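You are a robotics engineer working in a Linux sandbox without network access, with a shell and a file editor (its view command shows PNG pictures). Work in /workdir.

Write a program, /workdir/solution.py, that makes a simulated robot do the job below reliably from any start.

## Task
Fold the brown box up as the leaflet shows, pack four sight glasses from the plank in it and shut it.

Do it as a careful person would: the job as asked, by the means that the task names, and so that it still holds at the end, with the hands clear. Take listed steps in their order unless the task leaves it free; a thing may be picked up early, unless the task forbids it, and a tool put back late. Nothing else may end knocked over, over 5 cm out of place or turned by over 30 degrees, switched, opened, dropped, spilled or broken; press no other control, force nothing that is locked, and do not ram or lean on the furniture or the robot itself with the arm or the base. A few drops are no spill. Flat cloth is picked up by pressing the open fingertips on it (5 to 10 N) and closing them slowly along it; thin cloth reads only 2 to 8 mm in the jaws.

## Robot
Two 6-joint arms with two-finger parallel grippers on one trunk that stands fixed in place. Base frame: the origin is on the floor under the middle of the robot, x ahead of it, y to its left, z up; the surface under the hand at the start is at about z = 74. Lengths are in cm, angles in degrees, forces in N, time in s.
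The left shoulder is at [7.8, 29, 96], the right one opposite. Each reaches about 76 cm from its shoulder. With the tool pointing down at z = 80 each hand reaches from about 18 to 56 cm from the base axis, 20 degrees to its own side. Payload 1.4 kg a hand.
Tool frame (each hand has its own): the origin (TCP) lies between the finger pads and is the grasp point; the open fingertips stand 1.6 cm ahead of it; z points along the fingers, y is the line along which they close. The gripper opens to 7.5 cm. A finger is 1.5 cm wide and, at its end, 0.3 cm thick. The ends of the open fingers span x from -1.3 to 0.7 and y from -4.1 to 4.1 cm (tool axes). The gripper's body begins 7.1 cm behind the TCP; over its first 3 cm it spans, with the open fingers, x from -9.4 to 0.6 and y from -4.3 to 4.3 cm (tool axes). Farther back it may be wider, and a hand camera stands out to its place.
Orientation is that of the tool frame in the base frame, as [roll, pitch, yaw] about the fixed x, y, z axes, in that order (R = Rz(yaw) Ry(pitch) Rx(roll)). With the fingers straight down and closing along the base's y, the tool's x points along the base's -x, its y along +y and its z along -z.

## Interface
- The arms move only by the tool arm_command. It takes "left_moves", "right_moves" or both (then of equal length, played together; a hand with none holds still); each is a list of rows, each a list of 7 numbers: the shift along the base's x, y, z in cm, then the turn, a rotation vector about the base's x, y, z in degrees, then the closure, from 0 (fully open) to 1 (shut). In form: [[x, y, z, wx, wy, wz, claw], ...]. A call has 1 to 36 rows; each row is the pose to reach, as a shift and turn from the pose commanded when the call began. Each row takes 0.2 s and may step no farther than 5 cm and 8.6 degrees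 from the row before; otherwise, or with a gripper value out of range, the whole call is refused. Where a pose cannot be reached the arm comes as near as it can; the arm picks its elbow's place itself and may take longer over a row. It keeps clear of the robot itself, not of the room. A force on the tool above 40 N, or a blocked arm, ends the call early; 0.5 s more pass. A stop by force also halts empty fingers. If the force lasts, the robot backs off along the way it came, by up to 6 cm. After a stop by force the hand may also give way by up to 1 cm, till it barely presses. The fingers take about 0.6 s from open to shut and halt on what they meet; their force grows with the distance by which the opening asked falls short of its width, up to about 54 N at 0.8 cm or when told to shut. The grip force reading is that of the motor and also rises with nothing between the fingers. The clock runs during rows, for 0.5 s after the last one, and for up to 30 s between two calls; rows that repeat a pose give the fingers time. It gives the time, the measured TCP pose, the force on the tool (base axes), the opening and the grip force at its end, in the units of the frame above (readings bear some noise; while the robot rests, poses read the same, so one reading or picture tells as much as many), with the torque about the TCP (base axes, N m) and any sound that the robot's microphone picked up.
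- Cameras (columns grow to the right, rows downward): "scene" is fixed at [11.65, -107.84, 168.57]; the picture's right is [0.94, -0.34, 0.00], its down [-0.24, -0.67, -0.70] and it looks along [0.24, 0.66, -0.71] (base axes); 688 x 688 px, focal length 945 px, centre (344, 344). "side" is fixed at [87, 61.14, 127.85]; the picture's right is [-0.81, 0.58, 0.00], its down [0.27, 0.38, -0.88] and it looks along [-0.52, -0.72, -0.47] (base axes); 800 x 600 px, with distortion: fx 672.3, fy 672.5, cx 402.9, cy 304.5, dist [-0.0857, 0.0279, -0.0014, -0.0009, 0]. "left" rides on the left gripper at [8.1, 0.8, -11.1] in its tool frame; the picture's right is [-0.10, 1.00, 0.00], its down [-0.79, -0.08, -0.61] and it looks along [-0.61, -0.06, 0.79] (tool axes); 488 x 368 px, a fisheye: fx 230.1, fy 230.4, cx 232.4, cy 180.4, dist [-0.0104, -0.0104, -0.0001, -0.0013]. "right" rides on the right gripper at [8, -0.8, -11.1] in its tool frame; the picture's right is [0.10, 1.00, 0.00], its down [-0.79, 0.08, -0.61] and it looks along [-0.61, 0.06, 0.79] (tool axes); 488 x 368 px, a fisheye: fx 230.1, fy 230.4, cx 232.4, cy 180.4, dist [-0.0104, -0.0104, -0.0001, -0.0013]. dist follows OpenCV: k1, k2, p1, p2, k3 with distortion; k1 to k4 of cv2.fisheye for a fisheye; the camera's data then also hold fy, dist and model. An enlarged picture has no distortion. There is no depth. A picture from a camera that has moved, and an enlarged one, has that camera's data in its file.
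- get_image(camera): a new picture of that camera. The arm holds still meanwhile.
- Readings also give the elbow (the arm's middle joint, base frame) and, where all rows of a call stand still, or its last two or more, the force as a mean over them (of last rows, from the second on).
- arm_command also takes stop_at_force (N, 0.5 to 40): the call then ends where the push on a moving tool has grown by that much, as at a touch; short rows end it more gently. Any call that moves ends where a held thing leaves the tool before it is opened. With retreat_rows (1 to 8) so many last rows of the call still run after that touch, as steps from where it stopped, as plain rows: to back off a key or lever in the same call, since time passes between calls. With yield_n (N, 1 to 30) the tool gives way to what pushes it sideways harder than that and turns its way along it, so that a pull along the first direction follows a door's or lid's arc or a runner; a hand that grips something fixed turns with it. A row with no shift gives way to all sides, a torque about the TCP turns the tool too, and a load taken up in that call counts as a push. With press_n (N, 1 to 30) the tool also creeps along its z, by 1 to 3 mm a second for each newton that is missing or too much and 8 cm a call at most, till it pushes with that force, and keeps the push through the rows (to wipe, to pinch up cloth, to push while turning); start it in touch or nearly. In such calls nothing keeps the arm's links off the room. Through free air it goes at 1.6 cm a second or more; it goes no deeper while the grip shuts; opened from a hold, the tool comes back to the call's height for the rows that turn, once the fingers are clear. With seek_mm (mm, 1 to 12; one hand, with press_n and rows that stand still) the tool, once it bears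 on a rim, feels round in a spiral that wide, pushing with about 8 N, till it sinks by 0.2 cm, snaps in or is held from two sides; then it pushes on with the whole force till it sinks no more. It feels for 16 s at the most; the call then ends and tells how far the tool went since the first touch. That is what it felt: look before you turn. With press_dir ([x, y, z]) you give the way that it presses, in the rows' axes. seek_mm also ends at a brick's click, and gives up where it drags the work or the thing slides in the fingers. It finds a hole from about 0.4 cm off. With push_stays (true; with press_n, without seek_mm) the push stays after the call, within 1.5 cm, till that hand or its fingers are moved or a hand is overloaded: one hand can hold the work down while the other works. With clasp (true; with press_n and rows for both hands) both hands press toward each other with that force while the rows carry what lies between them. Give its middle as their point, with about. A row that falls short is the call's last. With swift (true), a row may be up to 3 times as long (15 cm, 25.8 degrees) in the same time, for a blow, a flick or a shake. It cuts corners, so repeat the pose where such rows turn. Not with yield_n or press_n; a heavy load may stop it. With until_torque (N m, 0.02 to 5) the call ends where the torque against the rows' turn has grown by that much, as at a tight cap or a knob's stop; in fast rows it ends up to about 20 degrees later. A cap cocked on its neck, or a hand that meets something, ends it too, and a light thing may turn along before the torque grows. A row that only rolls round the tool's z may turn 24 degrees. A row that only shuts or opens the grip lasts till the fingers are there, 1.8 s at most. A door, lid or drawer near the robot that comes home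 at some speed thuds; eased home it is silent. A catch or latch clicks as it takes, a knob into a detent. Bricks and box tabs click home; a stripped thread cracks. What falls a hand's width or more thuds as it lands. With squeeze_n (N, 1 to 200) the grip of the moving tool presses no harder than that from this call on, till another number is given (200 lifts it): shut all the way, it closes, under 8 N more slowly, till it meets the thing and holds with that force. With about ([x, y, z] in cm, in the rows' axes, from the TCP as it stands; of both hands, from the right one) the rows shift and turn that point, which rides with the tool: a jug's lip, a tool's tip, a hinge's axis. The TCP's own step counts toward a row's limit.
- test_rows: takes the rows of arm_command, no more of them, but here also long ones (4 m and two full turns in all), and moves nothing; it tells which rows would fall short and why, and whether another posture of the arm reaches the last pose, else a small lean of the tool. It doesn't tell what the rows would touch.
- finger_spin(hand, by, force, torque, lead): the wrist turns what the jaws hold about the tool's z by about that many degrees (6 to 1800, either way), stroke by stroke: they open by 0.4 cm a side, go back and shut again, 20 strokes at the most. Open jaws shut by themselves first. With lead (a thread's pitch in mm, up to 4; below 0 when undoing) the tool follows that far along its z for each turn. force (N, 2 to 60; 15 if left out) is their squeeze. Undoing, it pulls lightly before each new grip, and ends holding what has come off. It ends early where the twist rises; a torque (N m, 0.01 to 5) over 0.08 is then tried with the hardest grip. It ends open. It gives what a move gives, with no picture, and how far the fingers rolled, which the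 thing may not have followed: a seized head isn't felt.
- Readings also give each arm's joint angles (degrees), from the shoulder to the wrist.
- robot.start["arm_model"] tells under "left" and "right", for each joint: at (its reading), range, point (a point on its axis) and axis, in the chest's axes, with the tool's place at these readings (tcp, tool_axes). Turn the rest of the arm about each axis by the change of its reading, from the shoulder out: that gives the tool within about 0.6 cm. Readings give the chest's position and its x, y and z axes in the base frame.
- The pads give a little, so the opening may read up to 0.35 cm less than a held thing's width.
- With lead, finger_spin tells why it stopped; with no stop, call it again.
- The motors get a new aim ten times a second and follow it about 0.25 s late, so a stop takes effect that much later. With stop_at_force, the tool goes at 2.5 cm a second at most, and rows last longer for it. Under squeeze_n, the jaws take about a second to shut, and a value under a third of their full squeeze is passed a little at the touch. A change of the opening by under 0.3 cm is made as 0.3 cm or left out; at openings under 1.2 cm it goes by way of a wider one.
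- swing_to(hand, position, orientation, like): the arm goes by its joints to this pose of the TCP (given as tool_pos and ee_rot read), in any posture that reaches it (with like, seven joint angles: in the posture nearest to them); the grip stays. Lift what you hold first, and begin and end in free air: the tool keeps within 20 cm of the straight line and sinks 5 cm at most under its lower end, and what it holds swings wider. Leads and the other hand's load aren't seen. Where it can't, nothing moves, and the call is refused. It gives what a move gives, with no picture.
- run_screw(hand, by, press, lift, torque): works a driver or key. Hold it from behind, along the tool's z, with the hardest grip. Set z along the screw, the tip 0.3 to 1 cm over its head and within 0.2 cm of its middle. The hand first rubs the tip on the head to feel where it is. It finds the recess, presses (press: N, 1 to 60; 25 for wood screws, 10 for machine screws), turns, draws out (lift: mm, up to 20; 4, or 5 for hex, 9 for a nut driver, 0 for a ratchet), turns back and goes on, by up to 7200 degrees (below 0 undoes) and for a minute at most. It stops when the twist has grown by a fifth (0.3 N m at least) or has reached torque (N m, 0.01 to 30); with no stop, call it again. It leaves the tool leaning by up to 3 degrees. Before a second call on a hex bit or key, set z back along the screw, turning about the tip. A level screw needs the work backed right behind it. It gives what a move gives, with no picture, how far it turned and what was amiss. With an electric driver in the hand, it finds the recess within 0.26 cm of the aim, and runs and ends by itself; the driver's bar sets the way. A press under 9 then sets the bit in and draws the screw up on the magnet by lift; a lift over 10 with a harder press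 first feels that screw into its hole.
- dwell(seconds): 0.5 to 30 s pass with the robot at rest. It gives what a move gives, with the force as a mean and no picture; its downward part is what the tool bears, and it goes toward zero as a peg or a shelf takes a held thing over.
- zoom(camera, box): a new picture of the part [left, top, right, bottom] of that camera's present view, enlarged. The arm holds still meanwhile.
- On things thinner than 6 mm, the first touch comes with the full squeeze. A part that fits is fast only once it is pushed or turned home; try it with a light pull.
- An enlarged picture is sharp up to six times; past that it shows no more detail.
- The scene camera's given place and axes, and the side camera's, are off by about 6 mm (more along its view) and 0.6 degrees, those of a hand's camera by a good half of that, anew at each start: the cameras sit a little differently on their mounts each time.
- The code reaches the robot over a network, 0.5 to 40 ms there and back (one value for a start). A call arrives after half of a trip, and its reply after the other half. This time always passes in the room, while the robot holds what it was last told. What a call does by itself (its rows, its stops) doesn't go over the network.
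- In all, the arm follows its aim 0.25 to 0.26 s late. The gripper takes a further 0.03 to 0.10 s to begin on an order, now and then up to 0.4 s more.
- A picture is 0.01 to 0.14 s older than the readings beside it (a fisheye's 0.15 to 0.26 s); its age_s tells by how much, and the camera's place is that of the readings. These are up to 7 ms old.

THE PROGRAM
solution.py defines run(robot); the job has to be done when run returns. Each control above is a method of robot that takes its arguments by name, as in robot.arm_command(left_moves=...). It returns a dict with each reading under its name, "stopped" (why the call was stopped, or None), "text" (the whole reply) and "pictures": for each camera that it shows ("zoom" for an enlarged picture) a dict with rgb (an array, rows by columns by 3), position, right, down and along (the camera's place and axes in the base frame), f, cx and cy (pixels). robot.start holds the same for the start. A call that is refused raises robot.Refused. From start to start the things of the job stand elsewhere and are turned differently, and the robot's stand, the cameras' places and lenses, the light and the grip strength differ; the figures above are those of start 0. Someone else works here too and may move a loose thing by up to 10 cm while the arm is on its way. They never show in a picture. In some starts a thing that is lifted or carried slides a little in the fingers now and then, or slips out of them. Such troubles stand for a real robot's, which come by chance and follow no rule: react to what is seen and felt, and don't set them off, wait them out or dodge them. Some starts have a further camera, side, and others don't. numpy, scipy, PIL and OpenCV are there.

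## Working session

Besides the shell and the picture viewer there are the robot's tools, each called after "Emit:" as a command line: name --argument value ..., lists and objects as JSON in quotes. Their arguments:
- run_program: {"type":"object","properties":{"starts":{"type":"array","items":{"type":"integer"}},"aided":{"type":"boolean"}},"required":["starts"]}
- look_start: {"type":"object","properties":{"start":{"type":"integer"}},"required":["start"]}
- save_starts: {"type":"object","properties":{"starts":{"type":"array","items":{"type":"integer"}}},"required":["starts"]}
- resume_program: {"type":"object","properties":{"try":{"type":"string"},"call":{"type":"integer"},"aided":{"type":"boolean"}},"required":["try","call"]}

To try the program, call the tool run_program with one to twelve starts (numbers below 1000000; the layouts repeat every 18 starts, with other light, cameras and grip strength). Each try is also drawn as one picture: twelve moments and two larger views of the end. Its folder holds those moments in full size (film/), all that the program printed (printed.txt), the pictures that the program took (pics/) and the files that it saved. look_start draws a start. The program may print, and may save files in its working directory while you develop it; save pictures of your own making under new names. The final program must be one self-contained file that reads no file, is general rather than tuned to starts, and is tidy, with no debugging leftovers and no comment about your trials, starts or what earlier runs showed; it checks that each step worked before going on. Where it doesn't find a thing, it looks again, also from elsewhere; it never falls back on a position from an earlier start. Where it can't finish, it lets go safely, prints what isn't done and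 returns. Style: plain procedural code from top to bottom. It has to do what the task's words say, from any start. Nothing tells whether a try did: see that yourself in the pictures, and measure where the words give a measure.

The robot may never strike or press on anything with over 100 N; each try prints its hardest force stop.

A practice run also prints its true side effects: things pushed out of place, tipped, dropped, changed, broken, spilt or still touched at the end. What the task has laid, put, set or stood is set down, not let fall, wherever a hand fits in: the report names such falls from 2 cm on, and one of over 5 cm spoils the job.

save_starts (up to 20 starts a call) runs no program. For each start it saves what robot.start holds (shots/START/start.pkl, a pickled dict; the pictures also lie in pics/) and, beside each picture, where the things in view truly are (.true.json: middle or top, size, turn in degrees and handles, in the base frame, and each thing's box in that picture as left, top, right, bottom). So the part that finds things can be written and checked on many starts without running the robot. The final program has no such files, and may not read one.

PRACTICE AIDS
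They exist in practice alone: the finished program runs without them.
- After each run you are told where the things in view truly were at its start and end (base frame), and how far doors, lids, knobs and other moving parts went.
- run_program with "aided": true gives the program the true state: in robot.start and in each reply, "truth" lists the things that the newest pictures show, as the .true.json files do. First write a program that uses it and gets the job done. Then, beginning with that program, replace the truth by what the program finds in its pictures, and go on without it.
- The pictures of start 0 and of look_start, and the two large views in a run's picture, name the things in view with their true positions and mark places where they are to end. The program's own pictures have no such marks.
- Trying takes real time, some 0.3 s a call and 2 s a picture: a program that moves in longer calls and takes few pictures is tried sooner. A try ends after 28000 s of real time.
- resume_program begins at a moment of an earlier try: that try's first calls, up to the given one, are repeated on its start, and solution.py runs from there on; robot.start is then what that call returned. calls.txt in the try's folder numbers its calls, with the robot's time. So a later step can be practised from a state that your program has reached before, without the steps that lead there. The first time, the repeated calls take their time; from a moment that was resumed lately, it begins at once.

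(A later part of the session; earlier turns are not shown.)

```bash
cd /workdir && ls && wc -l p*.py && cat p1.py
```

```text
all.sh
c1.py
c10.py
c11.py
c2.py
c3.py
c4.py
c5.py
c6.py
c7.py
c8.py
c9.py
cal.pkl
crop.py
dbg.py
dd.sh
dry.py
dry_extra.py
dry_extra2.py
e1.py
e2.py
ed.py
flex.pkl
kin.py
l.sh
lg.py
log.pkl
log2.pkl
mk.py
mont.py
old
p1.py
p2.py
p3.py
p4.py
p5.py
p6.py
p7.py
pics
rect.py
runs
shots
sm.py
solution.py
start0
t.py
view
ws.py
x1.py
x2.py
x3.py
x4.py
y1.py
y2.py
z1.py
z10.py
z11.py
z2.py
z3.py
z4.py
z5.py
z6.py
z7.py
z8.py
z9.py
  376 p1.py
  359 p2.py
  251 p3.py
  245 p4.py
  291 p5.py
  224 p6.py
   47 p7.py
 1793 total
"""Fold the mailer box, pack four sight glasses in it and shut it.

Lengths are in cm, angles in degrees and forces in N. A hand's place is that of the point midway between its
fingertips. The box frame stands on the table under the middle of the base: u runs along the front wall, away from
the robot, v points to the front wall and z up. Directions in the table's plane are azimuths: 0 is +u, 90 is +v.
"""
import re
from contextlib import suppress
from itertools import product
from types import SimpleNamespace

import cv2
import numpy as np
from scipy.optimize import least_squares
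from scipy.spatial import cKDTree
from scipy.spatial.distance import cdist
from scipy.spatial.transform import Rotation

TABLE = 74.0
OPEN = 7.5
EX, EY, UP = np.eye(3)
ZERO = np.zeros(3)
HANDS = ('left', 'right')
OTHER = {'left': 'right', 'right': 'left'}
S = SimpleNamespace()  # all that is known about the arms, the table and the box


class Trouble(Exception):
    """A step has not gone as it should."""


# ---------------------------------------------------------------------------------------------- vectors and turns

def sind(deg):
    return np.sin(np.radians(deg))


def cosd(deg):
    return np.cos(np.radians(deg))


def norm(v):
    return np.linalg.norm(v, axis=-1)


def unit(v):
    return np.asarray(v, float) / norm(v)


def rot(axis, deg):
    """The turn about an axis by an angle, or by each of many."""
    x, y, z = unit(axis)
    K = np.array([[0, -z, y], [z, 0, -x], [-y, x, 0]])
    a = np.radians(deg)[..., None, None]
    return np.eye(3) + np.sin(a) * K + (1 - np.cos(a)) * (K @ K)


def rotvec(R):
    return Rotation.from_matrix(R).as_rotvec(degrees=True)


def from_rotvec(v):
    return Rotation.from_rotvec(v, degrees=True).as_matrix()


def tool(camera, *leans):
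    """Fingers down with the camera's side at an azimuth; each (azimuth, angle) then swings the tips that way."""
    R = rot(UP, camera) @ np.diag([1., -1, -1])
    for toward, deg in leans:
        R = rot((sind(toward), -cosd(toward), 0), deg) @ R
    return R


# ------------------------------------------------------------------------------------------------ model of an arm

BASE = {'left': np.array([6., 30, 96]), 'right': np.array([6., -30, 96])}
MAST = np.array([-7., 0])
UPPER_ARM, FOREARM, ELBOW_KINK = 26.4, np.hypot(24.5, 6), np.degrees(np.arctan2(6, 24.5))
LOWEST = np.array([-140, -88, ELBOW_KINK + 5, -88, -88, -118.])
HIGHEST = np.array([140, 118, 175, 88, 88, 118.])
STIFFNESS = np.array([260, 470, 330, 16, 18, 13.])  # of the joints, N m per radian
FRICTION = np.array([0, 0, 0, .6, .55, .6])  # how far it keeps the joints behind their motors
FLIP = np.diag([-1., 1, -1])
CAPSULES = [  # link (hand, wrist, forearm, upper arm), both ends, radius, the share of the opening that it moves by
    (0, (-.2, 0, -.4), (-1.2, 0, -6.6), .5, .5),
    (0, (-.2, 0, -.4), (-1.2, 0, -6.6), .5, -.5),
    (0, (-.5, 0, -7.6), (-9.5, 0, -7.6), 1.2, 0),
    (0, (1, 3.9, -10.3), (-9.5, 4.2, -8.9), .6, 0),
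    (0, (1, -3.9, -10.3), (-9.5, -4.2, -8.9), .6, 0),
    (0, (-4.4, 0, -11.6), (-4.4, 0, -18.2), 2.9, 0),
    (0, (-2, 0, -12.8), (9, 0, -13.6), 1.2, 0),
    (1, (0, 0, 0), (.5, 0, -7.9), 3.3, 0),
    (1, (2.6, 0, -5), (7.2, 0, -7.1), 3.3, 0),
    (2, (-24.5, 0, .5), (.5, 0, 0), 4.1, 0),
    (3, (0, 0, 0), (0, 0, -26), 4.5, 0)]
BALL_AT = np.vstack([np.linspace(c[1], c[2], 8) for c in CAPSULES])
BALL_LINK, BALL_RADIUS, BALL_SHARE = (np.repeat([c[i] for c in CAPSULES], 8) for i in (0, 3, 4))


def links(hand, q):
    """For joint angles: the fingertips' place, the tool's axes, the joints' places and axes, the links' axes."""
    q = np.asarray(q, float)
    plane = rot(UP, q[..., 0])
    upper = plane @ rot(EY, q[..., 1])
    fore = plane @ rot(EY, q[..., 1] + q[..., 2] - 90)
    wrist = plane @ rot(EY, q[..., 1] + q[..., 2] + q[..., 3] - 180)
    R = wrist @ rot(EX, q[..., 4]) @ rot(UP, q[..., 5]) @ FLIP
    shoulder = BASE[hand] + 2 * plane[..., 0]
    elbow = shoulder + UPPER_ARM * upper[..., 2]
    bend = elbow + fore @ [24.5, 0, 6]
    centre = bend - 7.4 * wrist[..., 2]
    places = np.stack([shoulder - 2 * plane[..., 0], shoulder, elbow, bend, centre, centre], -2)
    axes = np.stack([plane[..., 2], plane[..., 1], plane[..., 1], plane[..., 1], wrist[..., 0], -R[..., 2]], -2)
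    return centre + R @ [4.4, 0, 18.23], R, places, axes, (wrist, fore, upper)


def solve(hand, p, R, least_bend=12):
    """Joint angles for a pose. Beyond reach the elbow's angle falls under the straight arm's."""
    d = p - R @ [4.4, 0, 18.23] - BASE[hand]
    q1 = np.degrees(np.arctan2(d[..., 1], d[..., 0]))
    M = rot(UP, -q1) @ R @ FLIP
    pitch = np.degrees(np.arctan2(M[..., 0, 2], M[..., 2, 2]))
    q5 = -np.degrees(np.arcsin(np.clip(M[..., 1, 2], -1, 1)))
    q6 = np.degrees(np.arctan2(M[..., 1, 0], M[..., 1, 1]))
    r, z = norm(d[..., :2]) - 2 + 7.4 * sind(pitch), d[..., 2] + 7.4 * cosd(pitch)
    c = (r * r + z * z - UPPER_ARM ** 2 - FOREARM ** 2) / (2 * UPPER_ARM * FOREARM)
    bend = np.degrees(np.arccos(np.clip(c, -1, 1)) - np.arccosh(np.maximum(c, 1)))
    b = np.maximum(bend, least_bend)
    q2 = np.degrees(np.arctan2(r, z) - np.arctan2(FOREARM * sind(b), UPPER_ARM + FOREARM * cosd(b)))
    return np.stack([q1, q2, bend + ELBOW_KINK, pitch - q2 - b - ELBOW_KINK + 180, q5, q6], -1)


def motors_for(hand, p, R):
    """The motors' angles that truly bring the hand to a pose."""
    return solve(hand, p - S.error[hand][6:9], R) - S.error[hand][:6]


def pose_at(hand, q):
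    """Where the hand truly is with the motors at these angles."""
    p, R = links(hand, q + S.error[hand][:6])[:2]
    return p + S.error[hand][6:9], R


def balls(hand, q, w, truly=True):
    """Centres of the balls that fill the arm: as it truly stands, or as the robot believes."""
    error = S.error[hand] * truly
    p, R, places, _, (wrist, fore, upper) = links(hand, q + error[:6])
    frames = np.stack([R, wrist, fore, upper], -3)[..., BALL_LINK, :, :]
    origins = np.stack([p, places[..., 3, :], places[..., 3, :], places[..., 2, :]], -2)[..., BALL_LINK, :]
    return origins + np.einsum('...ij,...j->...i', frames, BALL_AT + w * BALL_SHARE[:, None] * EY) + error[6:9]


def shelf_gap(points):
    """How far points are from the shelf that carries the arms."""
    return norm(np.maximum(np.abs(points - [4.1, 0, 82.3]) - [12.2, 43, 2.6], 0))


def reach_room(hand, q):
    """How far a posture is from the joints' stops, from the straight arm and from the robot's body."""
    stops = np.minimum(q - LOWEST, HIGHEST - q).min(-1)
    stretch = (q[..., 2] - ELBOW_KINK - 12 + min(0, S.error[hand][2])) / 3
    b = balls(hand, q, 0, False)
    shelf_or_column = np.minimum(shelf_gap(b), norm(b[..., :2] - BASE[hand][:2]) - 4) - BALL_RADIUS
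    mast = norm(b[..., :2] - MAST) - 4 - BALL_RADIUS
    return np.min([stops, stretch, shelf_or_column[..., BALL_LINK < 2].min(-1), mast.min(-1)], 0)


def arm_gap(hand, q, w):
    """The gap to the other arm."""
    other, gaps = OTHER[hand], []
    for truly in (True, False):
        mine = balls(hand, q, w, truly)
        d = cdist(mine.reshape(-1, 3), balls(other, S.motors[other], opening(other), truly)) - BALL_RADIUS
        gaps.append((d.min(1).reshape(mine.shape[:-1]) - BALL_RADIUS).min(-1))
    return np.minimum(*gaps)


# ------------------------------------------------------------------------------------------------------- readings

def read_pose(hand, reading):
    R = Rotation.from_euler('xyz', reading[hand + '_ee_rot'], degrees=True).as_matrix()
    return np.array(reading[hand + '_tool_pos']) + 1.6 * R[:, 2], R


def pose(hand):
    return pose_at(hand, solve(hand, *read_pose(hand, S.reading), 0))


def here(hand):
    """Where the point of the tool that is being steered has got to."""
    p, R = pose(hand)
    return p + R @ S.aim[hand]['at']


def force(hand):
    return np.array(S.reading[hand + '_contact_force'])


def load_centre(hand):
    """Where the table bears the hand, from between its fingertips."""
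    moment = 100 * np.array(S.reading[hand + '_moment']) + np.cross(-1.6 * pose(hand)[1][:, 2], force(hand))
    return np.cross(UP, moment) / max(5, force(hand)[2])


def opening(hand):
    return S.reading[hand + '_opening']


def grip(hand):
    return S.reading[hand + '_finger_force']


# --------------------------------------------------------------------------------------------------------- motion
# An aim is a dict: the point `at` of the tool is to be at p, with the tool's axes R and the opening w, while the
# force F acts on it. `bias` is what the joints are given on top to overcome their friction. A waypoint holds the
# entries that change, and may ask for at least n rows.

STILL = dict(n=2)  # a waypoint that lets the joints settle


def take_over(hand, w):
    """Go on from where the hand is, as the robot does after a stop."""
    S.sent[hand] = read_pose(hand, S.reading)
    S.motors[hand] = solve(hand, *S.sent[hand], 0)
    S.lead[hand] = S.motors[hand], np.zeros(6)
    at = S.aim[hand]['at'] if hand in S.aim else ZERO
    p, R = pose(hand)
    S.aim[hand] = dict(p=p + R @ at, R=R, w=w, F=ZERO, at=at, bias=np.zeros(6))


def steer_by(hand, at):
    aim = S.aim[hand]
    S.aim[hand] = dict(aim, p=aim['p'] + aim['R'] @ (at - aim['at']), at=at)


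def command_for(hand, aim):
    """The motors' angles for an aim, allowing for the joints' give under its force."""
    q = motors_for(hand, aim['p'] - aim['R'] @ aim['at'], aim['R'])
    q[2] = max(q[2], ELBOW_KINK + 12 - S.error[hand][2])
    places, axes = links(hand, q)[2:4]
    torque = np.sum(axes * np.cross((aim['p'] - places) / 100, aim['F']), 1)
    return q - np.degrees(torque / STIFFNESS) + aim['bias']


def overcome_friction(hand, q):
    """Lead each joint by what its friction takes, in the way that it last moved."""
    before, lead = S.lead[hand]
    S.lead[hand] = q, np.clip(lead + 4 * (q - before), -FRICTION, FRICTION)
    return np.clip(q + S.lead[hand][1], LOWEST + .3, HIGHEST - .3)


def strides(a, b, step, turn):
    """How many rows it takes from one pose to another."""
    return int(np.ceil(max(norm(b[0] - a[0]) / step, norm(rotvec(b[1] @ a[1].T)) / turn, 1e-3)))


def aims_through(hand, waypoints, step, turn):
    aims, a = [], S.aim[hand]
    for waypoint in waypoints:
        b = {key: waypoint.get(key, a[key]) for key in a}
        n = max(waypoint.get('n', 1), strides(*(links(hand, command_for(hand, x)) for x in (a, b)), step, turn))
        for t in np.arange(1, n + 1) / n:
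            aim = {key: a[key] + t * (b[key] - a[key]) for key in a}
            aims.append(dict(aim, R=from_rotvec(t * rotvec(b['R'] @ a['R'].T)) @ a['R']))
        a = b
    return aims


def move_hands(waypoints, step=3.5, turn=7.5, restarts=5, **options):
    """Take one hand or both through waypoints. Tells whether they got through without a stop by force."""
    aims = {hand: aims_through(hand, ways, step, turn) for hand, ways in waypoints.items()}
    rows, last = [], {hand: S.motors[hand] for hand in aims}
    for i in range(max(map(len, aims.values()))):
        aim = {hand: aims[hand][min(i, len(aims[hand]) - 1)] for hand in aims}
        q = {hand: overcome_friction(hand, command_for(hand, aim[hand])) for hand in aims}
        n = max(strides(links(hand, last[hand]), links(hand, q[hand]), 4.5, 8.45) for hand in aims)
        n += n > 1
        rows += [{hand: (aim[hand], last[hand] + (q[hand] - last[hand]) * k / n) for hand in aims}
                 for k in range(1, n + 1)]
        last = q
    while rows:
        batch, moves = rows[:36], {}
        for hand in aims:
            (p0, R0), (p, R) = S.sent[hand], links(hand, [row[hand][1] for row in batch])[:2]
            claw = [np.clip(1 - row[hand][0]['w'] / OPEN, 0, 1) for row in batch]
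            shift = p - p0 - 1.6 * (R[..., 2] - R0[:, 2])
            moves[hand + '_moves'] = np.c_[shift, rotvec(R @ R0.T), claw].tolist()
        S.reading = S.robot.arm_command(**moves, **options)
        S.heard += str(S.reading.get('heard', ''))
        for hand in aims:
            S.aim[hand], S.motors[hand] = batch[-1][hand]
            S.sent[hand] = links(hand, S.motors[hand])[:2]
        short = [str(text) for key, text in S.reading.items() if 'out of reach' in key]
        why = S.reading['stopped'] or ' '.join(short)
        if why:
            for hand in HANDS if 'limit' in why else aims:
                take_over(hand, S.aim[hand]['w'])
            if not restarts or any(float(cm) > 3 for cm in re.findall(r'short by ([\d.]+) cm', why)):
                raise Trouble('an arm could not get where it was sent')
            if S.reading['stopped'] and 'left the tool' not in why:
                return False
            rest = rows[int(re.search(r'row (\d+)', why)[1]) - (not short):]
            waypoints = {hand: [row[hand][0] for row in rest] for hand in aims}
            return not rest or move_hands(waypoints, 4.4, 8.4, restarts - 1, **options)
        rows = rows[36:]
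    return True


def move(hand, *waypoints, **options):
    return move_hands({hand: waypoints}, **options)


def wait(seconds):
    S.reading = S.robot.dwell(seconds=seconds)
    S.heard += str(S.reading.get('heard', ''))


def trim(hand, tries=3):
    """Take out what sag and friction leave between the hand and its aim."""
    for _ in range(tries):
        aim = S.aim[hand]
        if norm(aim['p'] - here(hand)) < .15:
            return
        places, axes = links(hand, S.motors[hand])[2:4]
        effect = np.c_[np.radians(np.cross(axes, aim['p'] - places)), .12 * axes]
        off = np.r_[aim['p'] - here(hand), .12 * rotvec(aim['R'] @ pose(hand)[1].T)]
        change = np.linalg.solve(effect @ effect.T + .001 * np.eye(6), effect @ off)
        bias = aim['bias'] + change / max(1, np.abs(change).max() / 3)
        move(hand, dict(bias=bias / max(1, np.abs(bias).max() / 6)))


def touch_down(hand, height):
    """Sink in small steps till something of about this height bears the hand."""
    before = force(hand)[2]
    for _ in range(14):
        move(hand, dict(p=S.aim[hand]['p'] - .2 * UP))
        z = here(hand)[2]
        if force(hand)[2] - before > (4 if z < height + .3 else 9) and z - S.aim[hand]['p'][2] > .05:
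            return
    raise Trouble('the hand found nothing to bear on')


def press(hand, newtons, tries=4):
    """Press down with this force where the hand stands."""
    move(hand, dict(p=here(hand), F=newtons * UP, n=3))
    for _ in range(tries):
        missing = newtons * UP - force(hand)
        if norm(missing) < 2.5:
            return
        move(hand, dict(p=here(hand), F=S.aim[hand]['F'] + .6 * missing, n=2))


def keep_pressing(hand, newtons):
    """The force to ask for next so that the hand goes on pressing down this hard."""
    return S.aim[hand]['F'] + .7 * (newtons - force(hand)[2]) * UP


def land(hand, p, R, at=ZERO, high=4):
    """Set a point of the open hand down on p."""
    move(hand, dict(p=p + high * UP, R=R, w=OPEN, F=ZERO, at=at), STILL)
    trim(hand, 1)
    move(hand, dict(p=p + .8 * UP), STILL, step=1.5)
    trim(hand, 2)
    touch_down(hand, p[2])


def lift(hand, height=8):
    """Stop pressing and rise till the fingertips are this high over the table."""
    steer_by(hand, ZERO)
    p = S.aim[hand]['p']
    move(hand, dict(F=ZERO), dict(p=p + max(0, TABLE + height - p[2]) * UP, bias=np.zeros(6)))


def let_go(hand, w=4.):
    move(hand, dict(p=here(hand), w=w, F=ZERO, n=3), squeeze_n=200)
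    lift(hand)
```

```bash
cd /workdir && cat p2.py
```

```text
# ----------------------------------------------------------------------------------------------- model of the box
# The box's state is a dict: the place x, y, z of its frame, the turns psi, pitch and roll, and each panel's angle.

def die_cut():
    """For each panel: the panel it hangs on, a point of the crease, the way it lies when flat, and its outline."""
    def mirrored(half):
        return half + [(-u, v) for u, v in half[::-1]]

    panels = {
        'base': (None, (0, 0), (0, 1), mirrored([(8.25, -8.68), (8.25, 8.65)])),
        'front': ('base', (0, 8.65), (0, 1), mirrored([(8.3, 8.65), (8.3, 12.97)])),
        'top': ('front', (0, 12.97), (0, 1), mirrored([(7.85, 12.97), (7.85, 13.72)])),
        'inner': ('top', (0, 13.72), (0, 1),
                  mirrored([(7.7, 13.72), (7.7, 17.7), (6.2, 17.7), (6.2, 18), (2.9, 18), (2.9, 17.7)])),
        'back': ('base', (0, -8.68), (0, -1), mirrored([(8.3, -13.05), (8.3, -8.68)])),
        'lid': ('back', (0, -13.05), (0, -1), mirrored([(7.78, -29.35), (7.78, -13.05)])),
        'tuck': ('lid', (0, -29.35), (0, -1), mirrored([(6.05, -32.8), (7.2, -29.35)]))}
    for s, side in SIDES.items():
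        for name, parent, crease, way, outline in (
                (side, 'base', (8.25, 0), (s, 0), [(8.25, -8.35), (12.48, -8.35), (12.48, 8.35), (8.25, 8.35)]),
                (side + ' front ear', side, (0, 8.33), (0, 1),
                 [(8.45, 8.33), (12.3, 8.33), (12.3, 11.9), (11.3, 13.9), (8.45, 13.9)]),
                (side + ' back ear', side, (0, -8.33), (0, -1),
                 [(8.45, -13.4), (11.3, -13.4), (12.3, -11.6), (12.3, -8.33), (8.45, -8.33)]),
                (side + ' wing', 'lid', (7.78, 0), (s, 0),
                 [(7.78, -28.7), (11.2, -27.4), (11.2, -17.7), (10.3, -15), (7.78, -13.65)])):
            panels[name] = parent, (s * crease[0], crease[1]), way, [(s * u, v) for u, v in outline][::s]
    return panels


def rim_points():
    """Points along both faces of all panels' edges, the edges' directions there, and the panels' numbers."""
    rows = []
    for i, (_, _, _, outline) in enumerate(PANELS.values()):
        for a, b in zip(np.array(outline), np.roll(outline, -1, 0)):
            n = max(2, int(norm(b - a) / .45))
            rows += [[*(a + (k + .5) / n * (b - a)), z, *unit(b - a), 0, i] for z in (0, CARD) for k in range(n)]
    rows = np.array(rows)
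    return rows[:, :3], rows[:, 3:6], rows[:, 6].astype(int)


def face_points():
    """Points spread evenly over all panels, and the panels' numbers."""
    rows = np.array([(u, v, CARD / 2, i) for i, panel in enumerate(PANELS.values())
                     for u, v in product(np.arange(-12, 12.1, 1.2), np.arange(-32.5, 18, 1.2))
                     if cv2.pointPolygonTest(np.float32(panel[3]), (u, v), False) >= 0])
    return rows[:, :3], rows[:, 3].astype(int)


CARD = .3
SIDES = {1: 'far', -1: 'near'}
PANELS = die_cut()
RIM, RIM_WAY, RIM_PANEL = rim_points()
FACE, FACE_PANEL = face_points()


def box_frame(box):
    return (rot(UP, box['psi']) @ rot(EX, -box['pitch']) @ rot(EY, box['roll']),
            np.array([box['x'], box['y'], TABLE + box['z']]))


def frame_numbers(B, origin):
    """The entries of a state that put the box frame there."""
    psi, tip, roll = Rotation.from_matrix(B).as_euler('ZXY', degrees=True)
    return dict(x=origin[0], y=origin[1], z=origin[2] - TABLE, psi=psi, pitch=-tip, roll=roll)


def panel_frames(box):
    """For each panel the turn and shift that take it from the flat drawing to its place in the room."""
    frames = {None: box_frame(box)}
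    for name, (parent, crease, way, _) in PANELS.items():
        R, t = frames[parent]
        if box.get(name):
            Q, a = rot((way[1], -way[0], 0), box[name]), np.array([*crease, CARD / 2])
            R, t = R @ Q, t + R @ (a - Q @ a)
        frames[name] = R, t
    del frames[None]
    return frames


def in_room(box, points, panels):
    R, t = map(np.array, zip(*panel_frames(box).values()))
    return np.einsum('nij,nj->ni', R[panels], points) + t[panels]


def point(u, v, z):
    B, origin = box_frame(S.box)
    return origin + B @ [u, v, z]


def vector(u, v, z):
    return box_frame(S.box)[0] @ [u, v, z]


def facing(camera, *leans):
    return box_frame(S.box)[0] @ tool(camera, *leans)


# ------------------------------------------------------------------------------------------------------- pictures

def true_camera(name, picture, read, error):
    """A camera's place and axes, given how far the arm and the camera's mount are off."""
    position, axes = picture['position'], np.c_[picture['right'], picture['down'], picture['along']]
    if name not in HANDS:
        return position + error[9:12], from_rotvec(error[12:]) @ axes
    p, R = links(name, solve(name, *read, 0) + error[:6])[:2]
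    on_tool = read[1].T @ (position - read[0]) + error[9:12]
    return p + error[6:9] + R @ on_tool, R @ from_rotvec(error[12:]) @ read[1].T @ axes


def to_pixels(view, camera, points):
    x, y, z = np.moveaxis((points - camera[0]) @ camera[1], -1, 0)
    lens = view['picture']
    if lens.get('model') == 'fisheye':
        r = np.hypot(x, y) + 1e-9
        angle = np.minimum(np.arctan2(r, z), 1.7)
        scale = angle * np.polyval([*lens['dist'][::-1], 1], angle * angle) / r
    else:
        scale = 1 / np.maximum(z, 1e-3)
    return np.stack([lens['cx'] + lens['f'] * x * scale, lens['cy'] + lens.get('fy', lens['f']) * y * scale], -1)


def sample(image, pixels):
    flat = np.clip(pixels, -9, 9999).reshape(-1, 1, 2).astype(np.float32) - .5
    parts = [cv2.remap(image, flat[i:i + 30000], None, cv2.INTER_LINEAR) for i in range(0, len(flat), 30000)]
    return np.concatenate(parts).reshape(pixels.shape[:-1])


def blur(image, sigma):
    return cv2.GaussianBlur(image.astype(np.float32), (0, 0), sigma)


TABLE_COLOUR = np.array([64, 85, 69])  # in white light


def make_view(name, picture, reading):
    """A picture with its camera and with maps of what looks like card, table, robot and glass, and of its gradients."""
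    rgb = blur(picture['rgb'], .7)
    r, g, b = np.moveaxis(rgb, -1, 0)
    green = (g > 1.1 * r) & (g > 1.04 * b) & (g > 25)
    if green.sum() > 2000:
        S.gain[name] = TABLE_COLOUR / np.median(rgb[green], 0)
    r, g, b = np.moveaxis(rgb * S.gain.get(name, 1), -1, 0)
    red, yellow, light = (r - g) / (r + g + 12), (g - b) / (g + b + 12), (r + g + b) / 3
    brown = np.minimum(red / .08, yellow / .11) * (yellow < .35)
    colour = np.hypot(red, yellow)
    blind = (colour < .075) & (light < 100) | (light < 16)
    slopes = np.gradient(np.log(blur(picture['rgb'].mean(2), .8) + 12))[::-1]
    read = read_pose(name, reading) if name in HANDS else None
    return dict(name=name, picture=picture, read=read, camera=true_camera(name, picture, read, S.error[name]),
                brown=brown, colour=colour, blind=np.float32(blind), table=np.float32((red < -.07) & (yellow > 0)),
                card=np.float32(np.where(blind, 0, np.where(brown > .55, 1, -1))),
                blue=np.clip((b - r) / 100, 0, 1) * (b > g + 8), slopes=slopes)


def look(*names):
    """Views from cameras, once the arms have come to rest."""
    wait(.5)
    return [make_view(name, S.robot.get_image(camera=name)['pictures'][name], S.reading) for name in names]


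# ------------------------------------------------------------------------------- fitting the model to the pictures

def nudged(view, box):
    """The camera of a view with the small errors that a fit has allowed it."""
    d = [box.get((id(view), i), 0) for i in range(6)]
    return view['camera'][0] + d[:3], from_rotvec(d[3:]) @ view['camera'][1]


def silhouette(view, pixels, scale, with_edges):
    mask = np.zeros(np.multiply(view['brown'].shape, scale), np.uint8)
    corners = np.int32(np.round((scale * np.clip(pixels, -3000, 3000) - .5) * 16))
    for i in range(len(PANELS)):
        low, high = (corners[(RIM_PANEL == i) & (RIM[:, 2] == z)] for z in (0, CARD))
        cv2.fillPoly(mask, [low], 1, shift=4)
        cv2.fillPoly(mask, [high], 1, shift=4)
        for quad in np.stack([low, high, np.roll(high, 1, 0), np.roll(low, 1, 0)], 1) if with_edges else ():
            cv2.fillConvexPoly(mask, quad, 1, shift=4)
    return mask.astype(np.float32)


def cover(views, box):
    """The area of card that the model covers in the views, less the area of other things."""
    rim = in_room(box, RIM, RIM_PANEL)
    return sum((silhouette(v, to_pixels(v, v['camera'], rim), 1, False) * v['card']).sum() for v in views)


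def rim_in_view(view, box):
    """The rim points' pixels, the rim's normals there, and whether it is seen from the side."""
    camera = nudged(view, box)
    pixels = to_pixels(view, camera, in_room(box, RIM, RIM_PANEL))
    along = to_pixels(view, camera, in_room(box, RIM + .2 * RIM_WAY, RIM_PANEL)) - pixels
    return pixels, along[:, ::-1] * [1, -1] / (norm(along)[:, None] + 1e-9), norm(along) > .25


def outline(view, box):
    """The rim points on the model's silhouette: their numbers, pixels and outward normals."""
    pixels, normal, sideways = rim_in_view(view, box)
    probes = pixels[:, None] + normal[:, None] * np.array([-4, -1.2, 1.2, 4])[:, None]
    inside = sample(silhouette(view, pixels, 2, True), 2 * probes) > .5
    side = 1 * (inside[:, 1] & ~inside[:, 2] & ~inside[:, 3]) - (inside[:, 2] & ~inside[:, 1] & ~inside[:, 0])
    shown = (pixels > 3).all(1) & (pixels < np.array(view['brown'].shape[::-1]) - 3).all(1)
    i = np.flatnonzero((side != 0) & shown & sideways)
    return i, pixels[i], normal[i] * side[i, None]


def card_edges(view, pixels, normals, reach):
    """Whether the card ends within reach along each normal, and where."""
    steps = np.arange(-reach - 3, reach + 3.6, .5)
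    probes = pixels[:, None] + normals[:, None] * steps[:, None]
    brown, blind = sample(view['brown'], probes), sample(view['blind'], probes)
    j = np.arange(6, len(steps) - 7)
    inside, outside = np.maximum(brown[:, j - 3], brown[:, j - 5]), np.minimum(brown[:, j + 4], brown[:, j + 6])
    middle = (np.minimum(inside, 1.1) + outside) / 2
    ends = (inside > .7) & (outside < .45) & (brown[:, j] >= middle) & (brown[:, j + 1] < middle)
    ends &= np.minimum(blind[:, j + 4], blind[:, j + 7]) < .5
    at = steps[j] + .5 * (brown[:, j] - middle) / np.maximum(brown[:, j] - brown[:, j + 1], 1e-6)
    nearest = np.argmin(np.where(ends, np.abs(steps[j]), 1e3), 1)
    return ends.any(1), at[np.arange(len(pixels)), nearest]


def fit(views, box, spread, reaches=(14, 8, 5, 3, 3)):
    """Change the state, within its spread, till its silhouette lies on the card's edges.

    Gives the state, the covariance of the entries in `spread`, and whether the views bear the state out.
    """
    spreads = {**spread, **{(id(v), i): .08 if i < 3 else .25 for v in views for i in range(6)}}
    names, sigma = list(spreads), np.array(list(spreads.values()), float)
    start = np.array([box.get(name, 0.) for name in names])
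    values, firmness = start, np.diag(sigma ** -2)

    def state(values):
        return {**box, **dict(zip(names, values))}

    def misfit(values):
        x = state(values)
        return np.concatenate([np.sum((to_pixels(v, nudged(v, x), in_room(x, RIM[i], RIM_PANEL[i])) - to) * n, 1)
                               for v, i, to, n in found])

    for reach in reaches:
        found = []
        for view in views:
            i, pixels, normals = outline(view, state(values))
            if len(i):
                ok, at = card_edges(view, pixels, normals, reach)
                found.append((view, i[ok], (pixels + at[:, None] * normals)[ok], normals[ok]))
        if sum(len(f[1]) for f in found) < 10:
            break
        off = misfit(values)
        J = np.array([misfit(values + .05 * e) - off for e in np.eye(len(names))]).T / .05
        change, scale = np.zeros(len(names)), max(.6, reach / 4)
        for _ in range(5):
            weight = (1 + ((off + J @ change) / scale) ** 2) ** -2 / (2 * scale) ** 2
            firmness = J.T @ (J * weight[:, None]) + np.diag(sigma ** -2)
            change = -np.linalg.solve(firmness, J.T @ (weight * off) + (values - start) / sigma ** 2)
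        values = values + change
    good, bad = agreement(views, state(values))
    n = len(spread)
    return ({**box, **dict(zip(spread, values))}, np.linalg.inv(firmness)[:n, :n], good > 50 and bad < .2 * good)


def agreement(views, box):
    """How many points of the silhouette the views bear out, and how many they contradict."""
    good = bad = 0
    for view in views:
        i, pixels, normals = outline(view, box)
        if len(i):
            ok = card_edges(view, pixels, normals, 2)[0]
            eye = view['camera'][0]
            rays = in_room(box, RIM[i], RIM_PANEL[i]) - eye
            bare = clearance(eye + rays * (TABLE - eye[2]) / np.minimum(rays[:, 2:], -.1)) > 1.5  # no plank behind
            probes = pixels + normals * np.array([-3, 3, 8, 14, 22])[:, None, None]
            table = sample(view['table'], probes) > .9
            wrong = table[0] | (sample(view['card'], probes[1]) > .9) & table[2:].any(0) & bare
            good, bad = good + ok.sum(), bad + (wrong & ~ok).sum()
    return good, bad


def search(views, box, reach, turn):
    """States, the likeliest first, with the box shifted and turned on the table to where the views show card."""
    steps = np.linspace(-reach, reach, 2 * min(17, round(reach)) + 1)
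    shifts = np.array([(x, y, 0) for x, y in product(steps, steps)])
    found = []
    for psi in box['psi'] + np.arange(-turn, turn + 1, 5):
        points = in_room(dict(box, psi=psi), FACE[::4], FACE_PANEL[::4]) + shifts[:, None]
        score = sum(sample(v['card'], to_pixels(v, v['camera'], points)).sum(1) for v in views)
        x, y, _ = shifts[np.argmax(score)]
        found.append((score.max(), dict(box, x=box['x'] + x, y=box['y'] + y, psi=(psi + 180) % 360 - 180)))
    return [state for _, state in sorted(found, key=lambda f: -f[0])]


def credit(views, box, strictness=2):
    good, bad = agreement(views, box)
    return good - strictness * bad


def measure(views, box, spread, guesses):
    """Fit the state, starting from each of the guessed angles of some panels; gives what `fit` does for the best."""
    for name, angles in guesses.items():
        fits = [fit(views, dict(box, **{name: angle}), spread)[0] for angle in angles]
        box = max(fits, key=lambda x: credit(views, x, 7))
    return fit(views, box, spread)


ON_TABLE = dict(x=2, y=2, psi=5)


def see(spread=None, guesses=None, cameras=HANDS):
    """Bring the box's state up to date. If it is not where it was, search for it with the scene camera too."""
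    spread, guesses = {**ON_TABLE, **(spread or {})}, guesses or {}
    views = look(*cameras)
    box, _, sure = measure(views, S.box, spread, guesses)
    if not sure:
        views += look(*(name for name in (*HANDS, 'scene') if name not in cameras))
        tries = [measure(views, x, spread, guesses) for x in [S.box] + search(views, S.box, 14, 25)[:3]]
        box, _, sure = max(tries, key=lambda t: (t[2], cover(views, t[0])))
    if not sure:
        raise Trouble('the box is not to be seen as it should be')
    S.box = box
    return views


def flap_angle(views, name):
    """The angle at which a flap's rim lies on edges in the pictures, also where it stands before other card."""
    _, crease, way, _ = PANELS[name]
    i = (RIM_PANEL == list(PANELS).index(name)) & ((RIM[:, :2] - crease) @ way > .8)

    def merit(angle):
        box = dict(S.box, **{name: angle})
        total = credit(views, box, 4) / 80
        for view in views:
            pixels, normals, _ = rim_in_view(view, box)
            probes = pixels[i] + normals[i] * np.arange(-1.5, 2)[:, None, None]
            slope = np.abs(sum(sample(image, probes) * n for image, n in zip(view['slopes'], normals[i].T))).max(0)
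            total += np.mean(np.minimum(slope / .06, 1) * (sample(view['brown'], probes).max(0) > .6))
        return total

    return max(np.arange(-48. if name.endswith(' ear') else 0., 112, 4), key=merit)


GLASS_RADIUS, GLASS_HEIGHT, PLANK_HEIGHT = 2.6, 2., .8


def find_glasses(views, floor):
    """Middles of the blue rings that stand on something of this height."""
    xs, ys = np.arange(10, 75, .15), np.arange(-45, 50, .15)
    grid = np.stack(np.meshgrid(xs, ys, TABLE + floor + GLASS_HEIGHT, indexing='ij'), -1)[:, :, 0]
    r = np.hypot(*np.mgrid[-22:23, -22:23]) * .15
    ring, rest = np.abs(r - GLASS_RADIUS + .3) < .25, (np.abs(r - GLASS_RADIUS - .4) < .25) | (r < 1.3)
    kernel = np.float32(ring / ring.sum() - rest / rest.sum())
    score = np.max([cv2.filter2D(sample(v['blue'], to_pixels(v, v['camera'], grid)), -1, kernel) for v in views], 0)
    glasses, least = [], max(.12, .25 * score.max())
    while score.max() > least:
        middle = grid[np.unravel_index(np.argmax(score), score.shape)]
        glasses.append(middle - GLASS_HEIGHT / 2 * UP)
        score[norm(grid - middle) < 1.8 * GLASS_RADIUS] = 0
    return glasses
```

```bash
cd /workdir && cat p3.py
```

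```text
# ------------------------------------------------------------------------------------- planning where the arms go

def path_room(hand, q, w, card):
    """For postures: the room to the arm's own limits, the other arm, the table's things, the box, and ahead."""
    b = balls(hand, q, w)
    return np.stack([reach_room(hand, q), arm_gap(hand, q, w), (b[..., 2] - BALL_RADIUS).min(-1) - TABLE - 5,
                     (card.query(b, distance_upper_bound=8)[0] - BALL_RADIUS).min(-1),
                     58 - (b[..., 0] + BALL_RADIUS).max(-1)], -1).clip(max=2)


def go(hand, p, R, w=None):
    """Take the hand to a pose through free air, by its joints and round whatever is in the way."""
    steer_by(hand, ZERO)
    aim, card = S.aim[hand], cKDTree(in_room(S.box, FACE, FACE_PANEL))
    w = aim['w'] if w is None else w
    widest = max(w, opening(hand))
    ends = np.array([motors_for(hand, aim['p'], aim['R']), motors_for(hand, p, R)])
    ends[:, 2] = np.maximum(ends[:, 2], ELBOW_KINK + 12 - S.error[hand][2])
    room_at_ends = path_room(hand, ends, widest, card)
    chance, best, least = np.random.default_rng(0), None, np.inf
    corners = np.linspace(*ends, 4)
    for scatter, count in ((0, 1), (8, 30), (20, 60), (35, 60), (12, 40), (6, 40)):
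        routes = np.repeat([corners if scatter > 15 or best is None else best], count, 0).astype(float)
        routes[:, 1:3] += scatter * (chance.normal(size=(count, 1, 6)) + .5 * chance.normal(size=(count, 2, 6)))
        q = np.concatenate([np.linspace(routes[:, i], routes[:, i + 1], 12, axis=1) for i in range(3)], 1)
        needed = np.min([room + .1 * np.abs(q - end).max(-1)[..., None] for end, room in zip(ends, room_at_ends)], 0)
        lack = (np.minimum(needed, 2) - path_room(hand, q, widest, card)).max((1, 2)).clip(0)
        cost = norm(np.diff(routes, axis=1)).sum(1) + 300 * lack
        if cost.min() < least:
            best, least, short = routes[np.argmin(cost)], cost.min(), lack[np.argmin(cost)]
        if short < .4:
            break
    if short > 1.3 or room_at_ends[1, 1] < .3:
        raise Trouble(f'there is no free way for the {hand} hand')
    length = np.r_[0, np.cumsum(np.abs(np.diff(best, axis=0)).max(1) + 1e-6)]
    stops = np.linspace(0, length[-1], int(length[-1] / 4.5) + 2)[1:]
    q = np.array([np.interp(stops, length, joint) for joint in best.T]).T
    waypoints = [dict(p=p, R=R, w=w, F=ZERO, bias=np.zeros(6)) for p, R in zip(*pose_at(hand, q))]
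    move(hand, *waypoints, STILL, step=4.4, turn=8.4)


def hover(hand, waypoint):
    """Go to a waypoint through free air and settle on it."""
    at = waypoint.get('at', ZERO)
    go(hand, waypoint['p'] - waypoint['R'] @ at, waypoint['R'], waypoint.get('w'))
    steer_by(hand, at)
    trim(hand)


def tip_poses(waypoints):
    return (np.array([x['p'] - x['R'] @ x.get('at', ZERO) for x in waypoints]), np.array([x['R'] for x in waypoints]))


def choose(hand, waypoints_for, choices, enough=4):
    """The first choice whose waypoints leave the arm enough room, or else the roomiest; a retry asks for more."""
    rooms = []
    for choice in choices:
        waypoints = waypoints_for(choice)
        q = motors_for(hand, *tip_poses(waypoints))
        rooms.append(min(reach_room(hand, q).min(), 1.5 * arm_gap(hand, q, waypoints[0].get('w', OPEN)).min()))
    return choices[np.argmax(np.minimum(rooms, enough + 3 * S.retries))]


def viewpoint(target, azimuth, height, distance, roll=0):
    """A waypoint from which the hand's camera looks at a target past the open fingers."""
    R = tool(azimuth + roll, (azimuth + 180, 90 - height))
    R = R @ rot(EY, 12)
    return dict(p=target - distance * R @ rot(EY, -12) @ UP - R @ [8, 0, -12.7], R=R, w=OPEN)


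def watch(hand, target, azimuths, heights, distances, aside=-np.inf):
    """Look at a target from the first of these places that suits the arm, the hand keeping to its own side."""
    ways = [viewpoint(target, azimuth, height, distance, roll) for distance, height, azimuth, roll
            in product(distances, heights, azimuths, (0, 45, -45, 90, -90))]
    q = motors_for(hand, *tip_poses(ways))
    off = (np.sign(BASE[hand][1]) * (balls(hand, q, OPEN)[..., 1] - target[1]))[:, BALL_LINK < 2].min(-1)
    room = path_room(hand, q, OPEN, cKDTree(in_room(S.box, FACE, FACE_PANEL))).min(-1)
    way = ways[np.argmax(np.min([reach_room(hand, q) / 2 - 1, room, (off - aside) / 3 + 2], 0))]
    go(hand, way['p'], way['R'], OPEN)


def stand_by(hand):
    """Have the idle hand watch the box from well off."""
    if hand == 'left':
        watch(hand, point(0, 0, 2), (95, 110, 125), (45, 36), (42, 48), 24)
    else:
        watch(hand, point(0, 0, 2), (245, 230, 215), (45, 37, 30), (42, 36), 14)


def take_stock(*names):
    """Look at the box from well off and find the angles of these panels anew."""
    for hand in HANDS:
        stand_by(hand)
    walls = [name for name in names if any(panel[0] == name for panel in PANELS.values()) or name == 'inner']
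    views = see(dict.fromkeys(walls, 12), dict.fromkeys(walls, (8, 35, 62, 90)))
    S.box.update({name: flap_angle(views, name) for name in names if name not in walls})
    peek('stock', False)  # dev


def park(hand):
    """Take the hand out of the other's way."""
    go(hand, BASE[hand] * [1, 1.5, 1] + [24, 0, 0], tool(180))


# -------------------------------------------------------------------------- finding the blank, calibrating the arms

ERROR_SPREAD = np.repeat([3, 1.2, .25, .35], [6, 3, 3, 3])  # joints' offsets, the arm's place, mount's shift and turn
FREE_POSE = dict(x=3, y=3, z=3, psi=6, pitch=8, roll=8)
FINGER_POINTS = np.array([[.65, -3.9, 0], [.65, 3.9, 0]])


def find_blank():
    """Find the flat blank with the scene camera; if the arms hide it, put them aside and look again."""
    for _ in range(2):
        views = look('scene')
        tries = [fit(views, x, ON_TABLE) for x in search(views, dict(S.box, x=42, y=-12, z=0, psi=0), 34, 180)[:6]]
        box, _, sure = max(tries, key=lambda t: (t[2], cover(views, t[0])))
        if sure:
            S.box = box
            return views
        for hand in HANDS:
            park(hand)
    raise Trouble('the flat box is nowhere to be seen')


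def survey_poses(hand, count):
    """Poses from which the hand's camera sees the blank, as unlike each other as can be."""
    target = point(0, -8 if hand == 'right' else 3, 0)
    ways = [viewpoint(target, azimuth, height, 27, roll) for height, azimuth, roll
            in product((75, 58, 45), range(0, 360, 30), (0, 45, -45, 90, -90))]
    q = motors_for(hand, *tip_poses(ways))
    room = np.minimum(reach_room(hand, q) - 3, path_room(hand, q, OPEN, cKDTree([ZERO])).min(-1))
    good = list(np.flatnonzero((room >= min(2, np.sort(room)[-3 * count])) & (q[:, 1] > -25)))
    chosen = good[:1]
    while len(chosen) < count:
        chosen.append(max(good, key=lambda i: norm((q[chosen] - q[i]) * [1.5, 1, 1, 1, 1.5, .6]).min()))
    return [ways[i] for i in sorted(chosen, key=lambda i: q[i, 5])]


def fingertip_pixels(views):
    """Where the open fingers' points are in a hand's pictures: they stay grey while the background changes."""
    view, colour = views[0], blur(np.mean([np.minimum(v['colour'], .2) for v in views], 0), .5)
    p, R = view['read']
    tips = []
    for x, y in np.int32(to_pixels(view, true_camera(view['name'], view['picture'], view['read'], np.zeros(15)),
                                   p + FINGER_POINTS @ R.T)):
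        patch = colour[y - 22:y + 30, x - 22:x + 22]
        grey = np.uint8(patch < (np.median(patch[:8]) + np.percentile(patch, 3)) / 2)
        labels = cv2.connectedComponents(grey)[1]
        rows, columns = np.nonzero(labels == np.argmax(np.bincount(labels[grey > 0])))
        top = rows <= rows.min() + 1
        tips.append([x - 21.5 + columns[top].mean(), y - 22 + rows.min()])
    return np.array(tips)


def solve_errors(sightings):
    """The errors of arms and cameras, and the blank's place, that best explain how each view showed the blank."""
    names = (*HANDS, 'scene')
    firsts = {hand: next(view for view, _, _ in sightings if view['name'] == hand) for hand in HANDS}
    tips = {hand: fingertip_pixels([view for view, _, _ in sightings if view['name'] == hand]) for hand in HANDS}

    def unpack(values):
        errors = dict(zip(names, values[3:].reshape(3, 15) * ERROR_SPREAD * [[1], [1], [2.5]]))
        return dict(S.box, x=values[0], y=values[1], psi=values[2]), errors

    def misfit(values):
        box, errors = unpack(values)
        (B, origin), parts = box_frame(box), []
        for view, seen, whiten in sightings:
            position, axes = true_camera(view['name'], view['picture'], view['read'], errors[view['name']])
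            Q = view['camera'][1] @ axes.T
            shown = frame_numbers(Q @ B, view['camera'][0] + Q @ (origin - position))
            parts.append(whiten @ [(shown[key] - seen[key] + 180) % 360 - 180 for key in FREE_POSE])
        for hand, view in firsts.items():
            p, R = view['read']
            camera = true_camera(hand, view['picture'], view['read'], errors[hand] * (np.arange(15) >= 9))
            parts.append((to_pixels(view, camera, p + FINGER_POINTS @ R.T) - tips[hand]).ravel() / 1.2)
        return np.concatenate([*parts, values[3:]])

    start = np.r_[S.box['x'], S.box['y'], S.box['psi'], np.zeros(45)]
    result = least_squares(misfit, least_squares(misfit, start, max_nfev=8).x, loss='soft_l1', f_scale=2, max_nfev=12)
    return *unpack(result.x), norm(result.fun[:6 * len(sightings)].reshape(-1, 6))


def sighting(view):
    """The blank's pose as one view shows it, and the matrix that weighs a misfit of it; None if it does not."""
    fits = [fit([view], x, FREE_POSE, (22, 14, 8, 5, 3, 3)) for x in [S.box, *search([view], S.box, 7, 10)[:3]]]
    box, covariance, sure = max(fits, key=lambda f: credit([view], f[0]))
    return (view, box, np.linalg.cholesky(np.linalg.inv(covariance)).T) if sure else None


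def calibrate():
    """Look at the flat blank from many postures and work out how far the arms and cameras are from their readings."""
    views = find_blank()
    park('left')
    for hand in ('right', 'left'):
        for way in survey_poses(hand, 6):
            go(hand, way['p'], way['R'], OPEN)
            views += look(hand)
        park(hand)
    views += look('scene')
    sightings = [found for found in map(sighting, views) if found]
    while True:
        names = [view['name'] for view, _, _ in sightings]
        if min(map(names.count, HANDS)) < 4 or names.count('scene') < 2:
            raise Trouble('the views of the flat box do not agree')
        box, errors, misfits = solve_errors(sightings)
        if misfits.max() < 6:
            break
        del sightings[np.argmax(misfits)]
    S.box, S.error = box, errors
    for view in views:
        view['camera'] = true_camera(view['name'], view['picture'], view['read'], errors[view['name']])
    for hand in HANDS:
        p, R = pose_at(hand, S.motors[hand])
        S.aim[hand] = dict(S.aim[hand], p=p, R=R)
    map_table(views)


MAP_ORIGIN, MAP_STEP, MAP_SHAPE = np.array([5., -85.]), .5, (150, 270)


def map_table(views):
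    """Note where the table's near edge runs and how far each spot of the table is from other things."""
    cells = np.stack([*np.indices(MAP_SHAPE) * MAP_STEP + MAP_ORIGIN[:, None, None], np.full(MAP_SHAPE, TABLE)], -1)
    free = np.zeros(MAP_SHAPE, bool)
    for view in views:
        bare = sample(cv2.erode(view['table'], np.ones((3, 3))), to_pixels(view, view['camera'], cells)) > .5
        free |= bare & (norm(cells - view['camera'][0]) < 2.6 * (view['camera'][0][2] - TABLE))
    middle = np.abs(cells[0, :, 1] - S.box['y']) < 30
    S.edge = np.percentile(cells[np.argmax(free, 0), 0, 0][middle & free.any(0)], 20) - MAP_STEP
    free |= cKDTree(in_room(S.box, FACE, FACE_PANEL)).query(cells)[0] < 2.2
    free |= cells[..., 0] < S.edge + 1.5
    S.clear = cv2.distanceTransform(np.uint8(free), cv2.DIST_L2, 5) * MAP_STEP


def clearance(points):
    """How far points are from the other things on the table, seen from above."""
    return sample(S.clear, (points[..., 1::-1] - MAP_ORIGIN[::-1]) / MAP_STEP + .5)


def begin(robot):
    S.robot, S.reading, S.heard, S.retries = robot, robot.start, '', 0
    S.error = {name: np.zeros(15) for name in (*HANDS, 'scene')}
    S.box = dict(x=0., y=0., z=-TABLE, psi=0., pitch=0., roll=0., **dict.fromkeys(PANELS, 0.))
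    S.aim, S.sent, S.motors, S.lead, S.gain = {}, {}, {}, {}, {}
    S.clear = np.full(MAP_SHAPE, 99, np.float32)
    for hand in HANDS:
        take_over(hand, OPEN)
```

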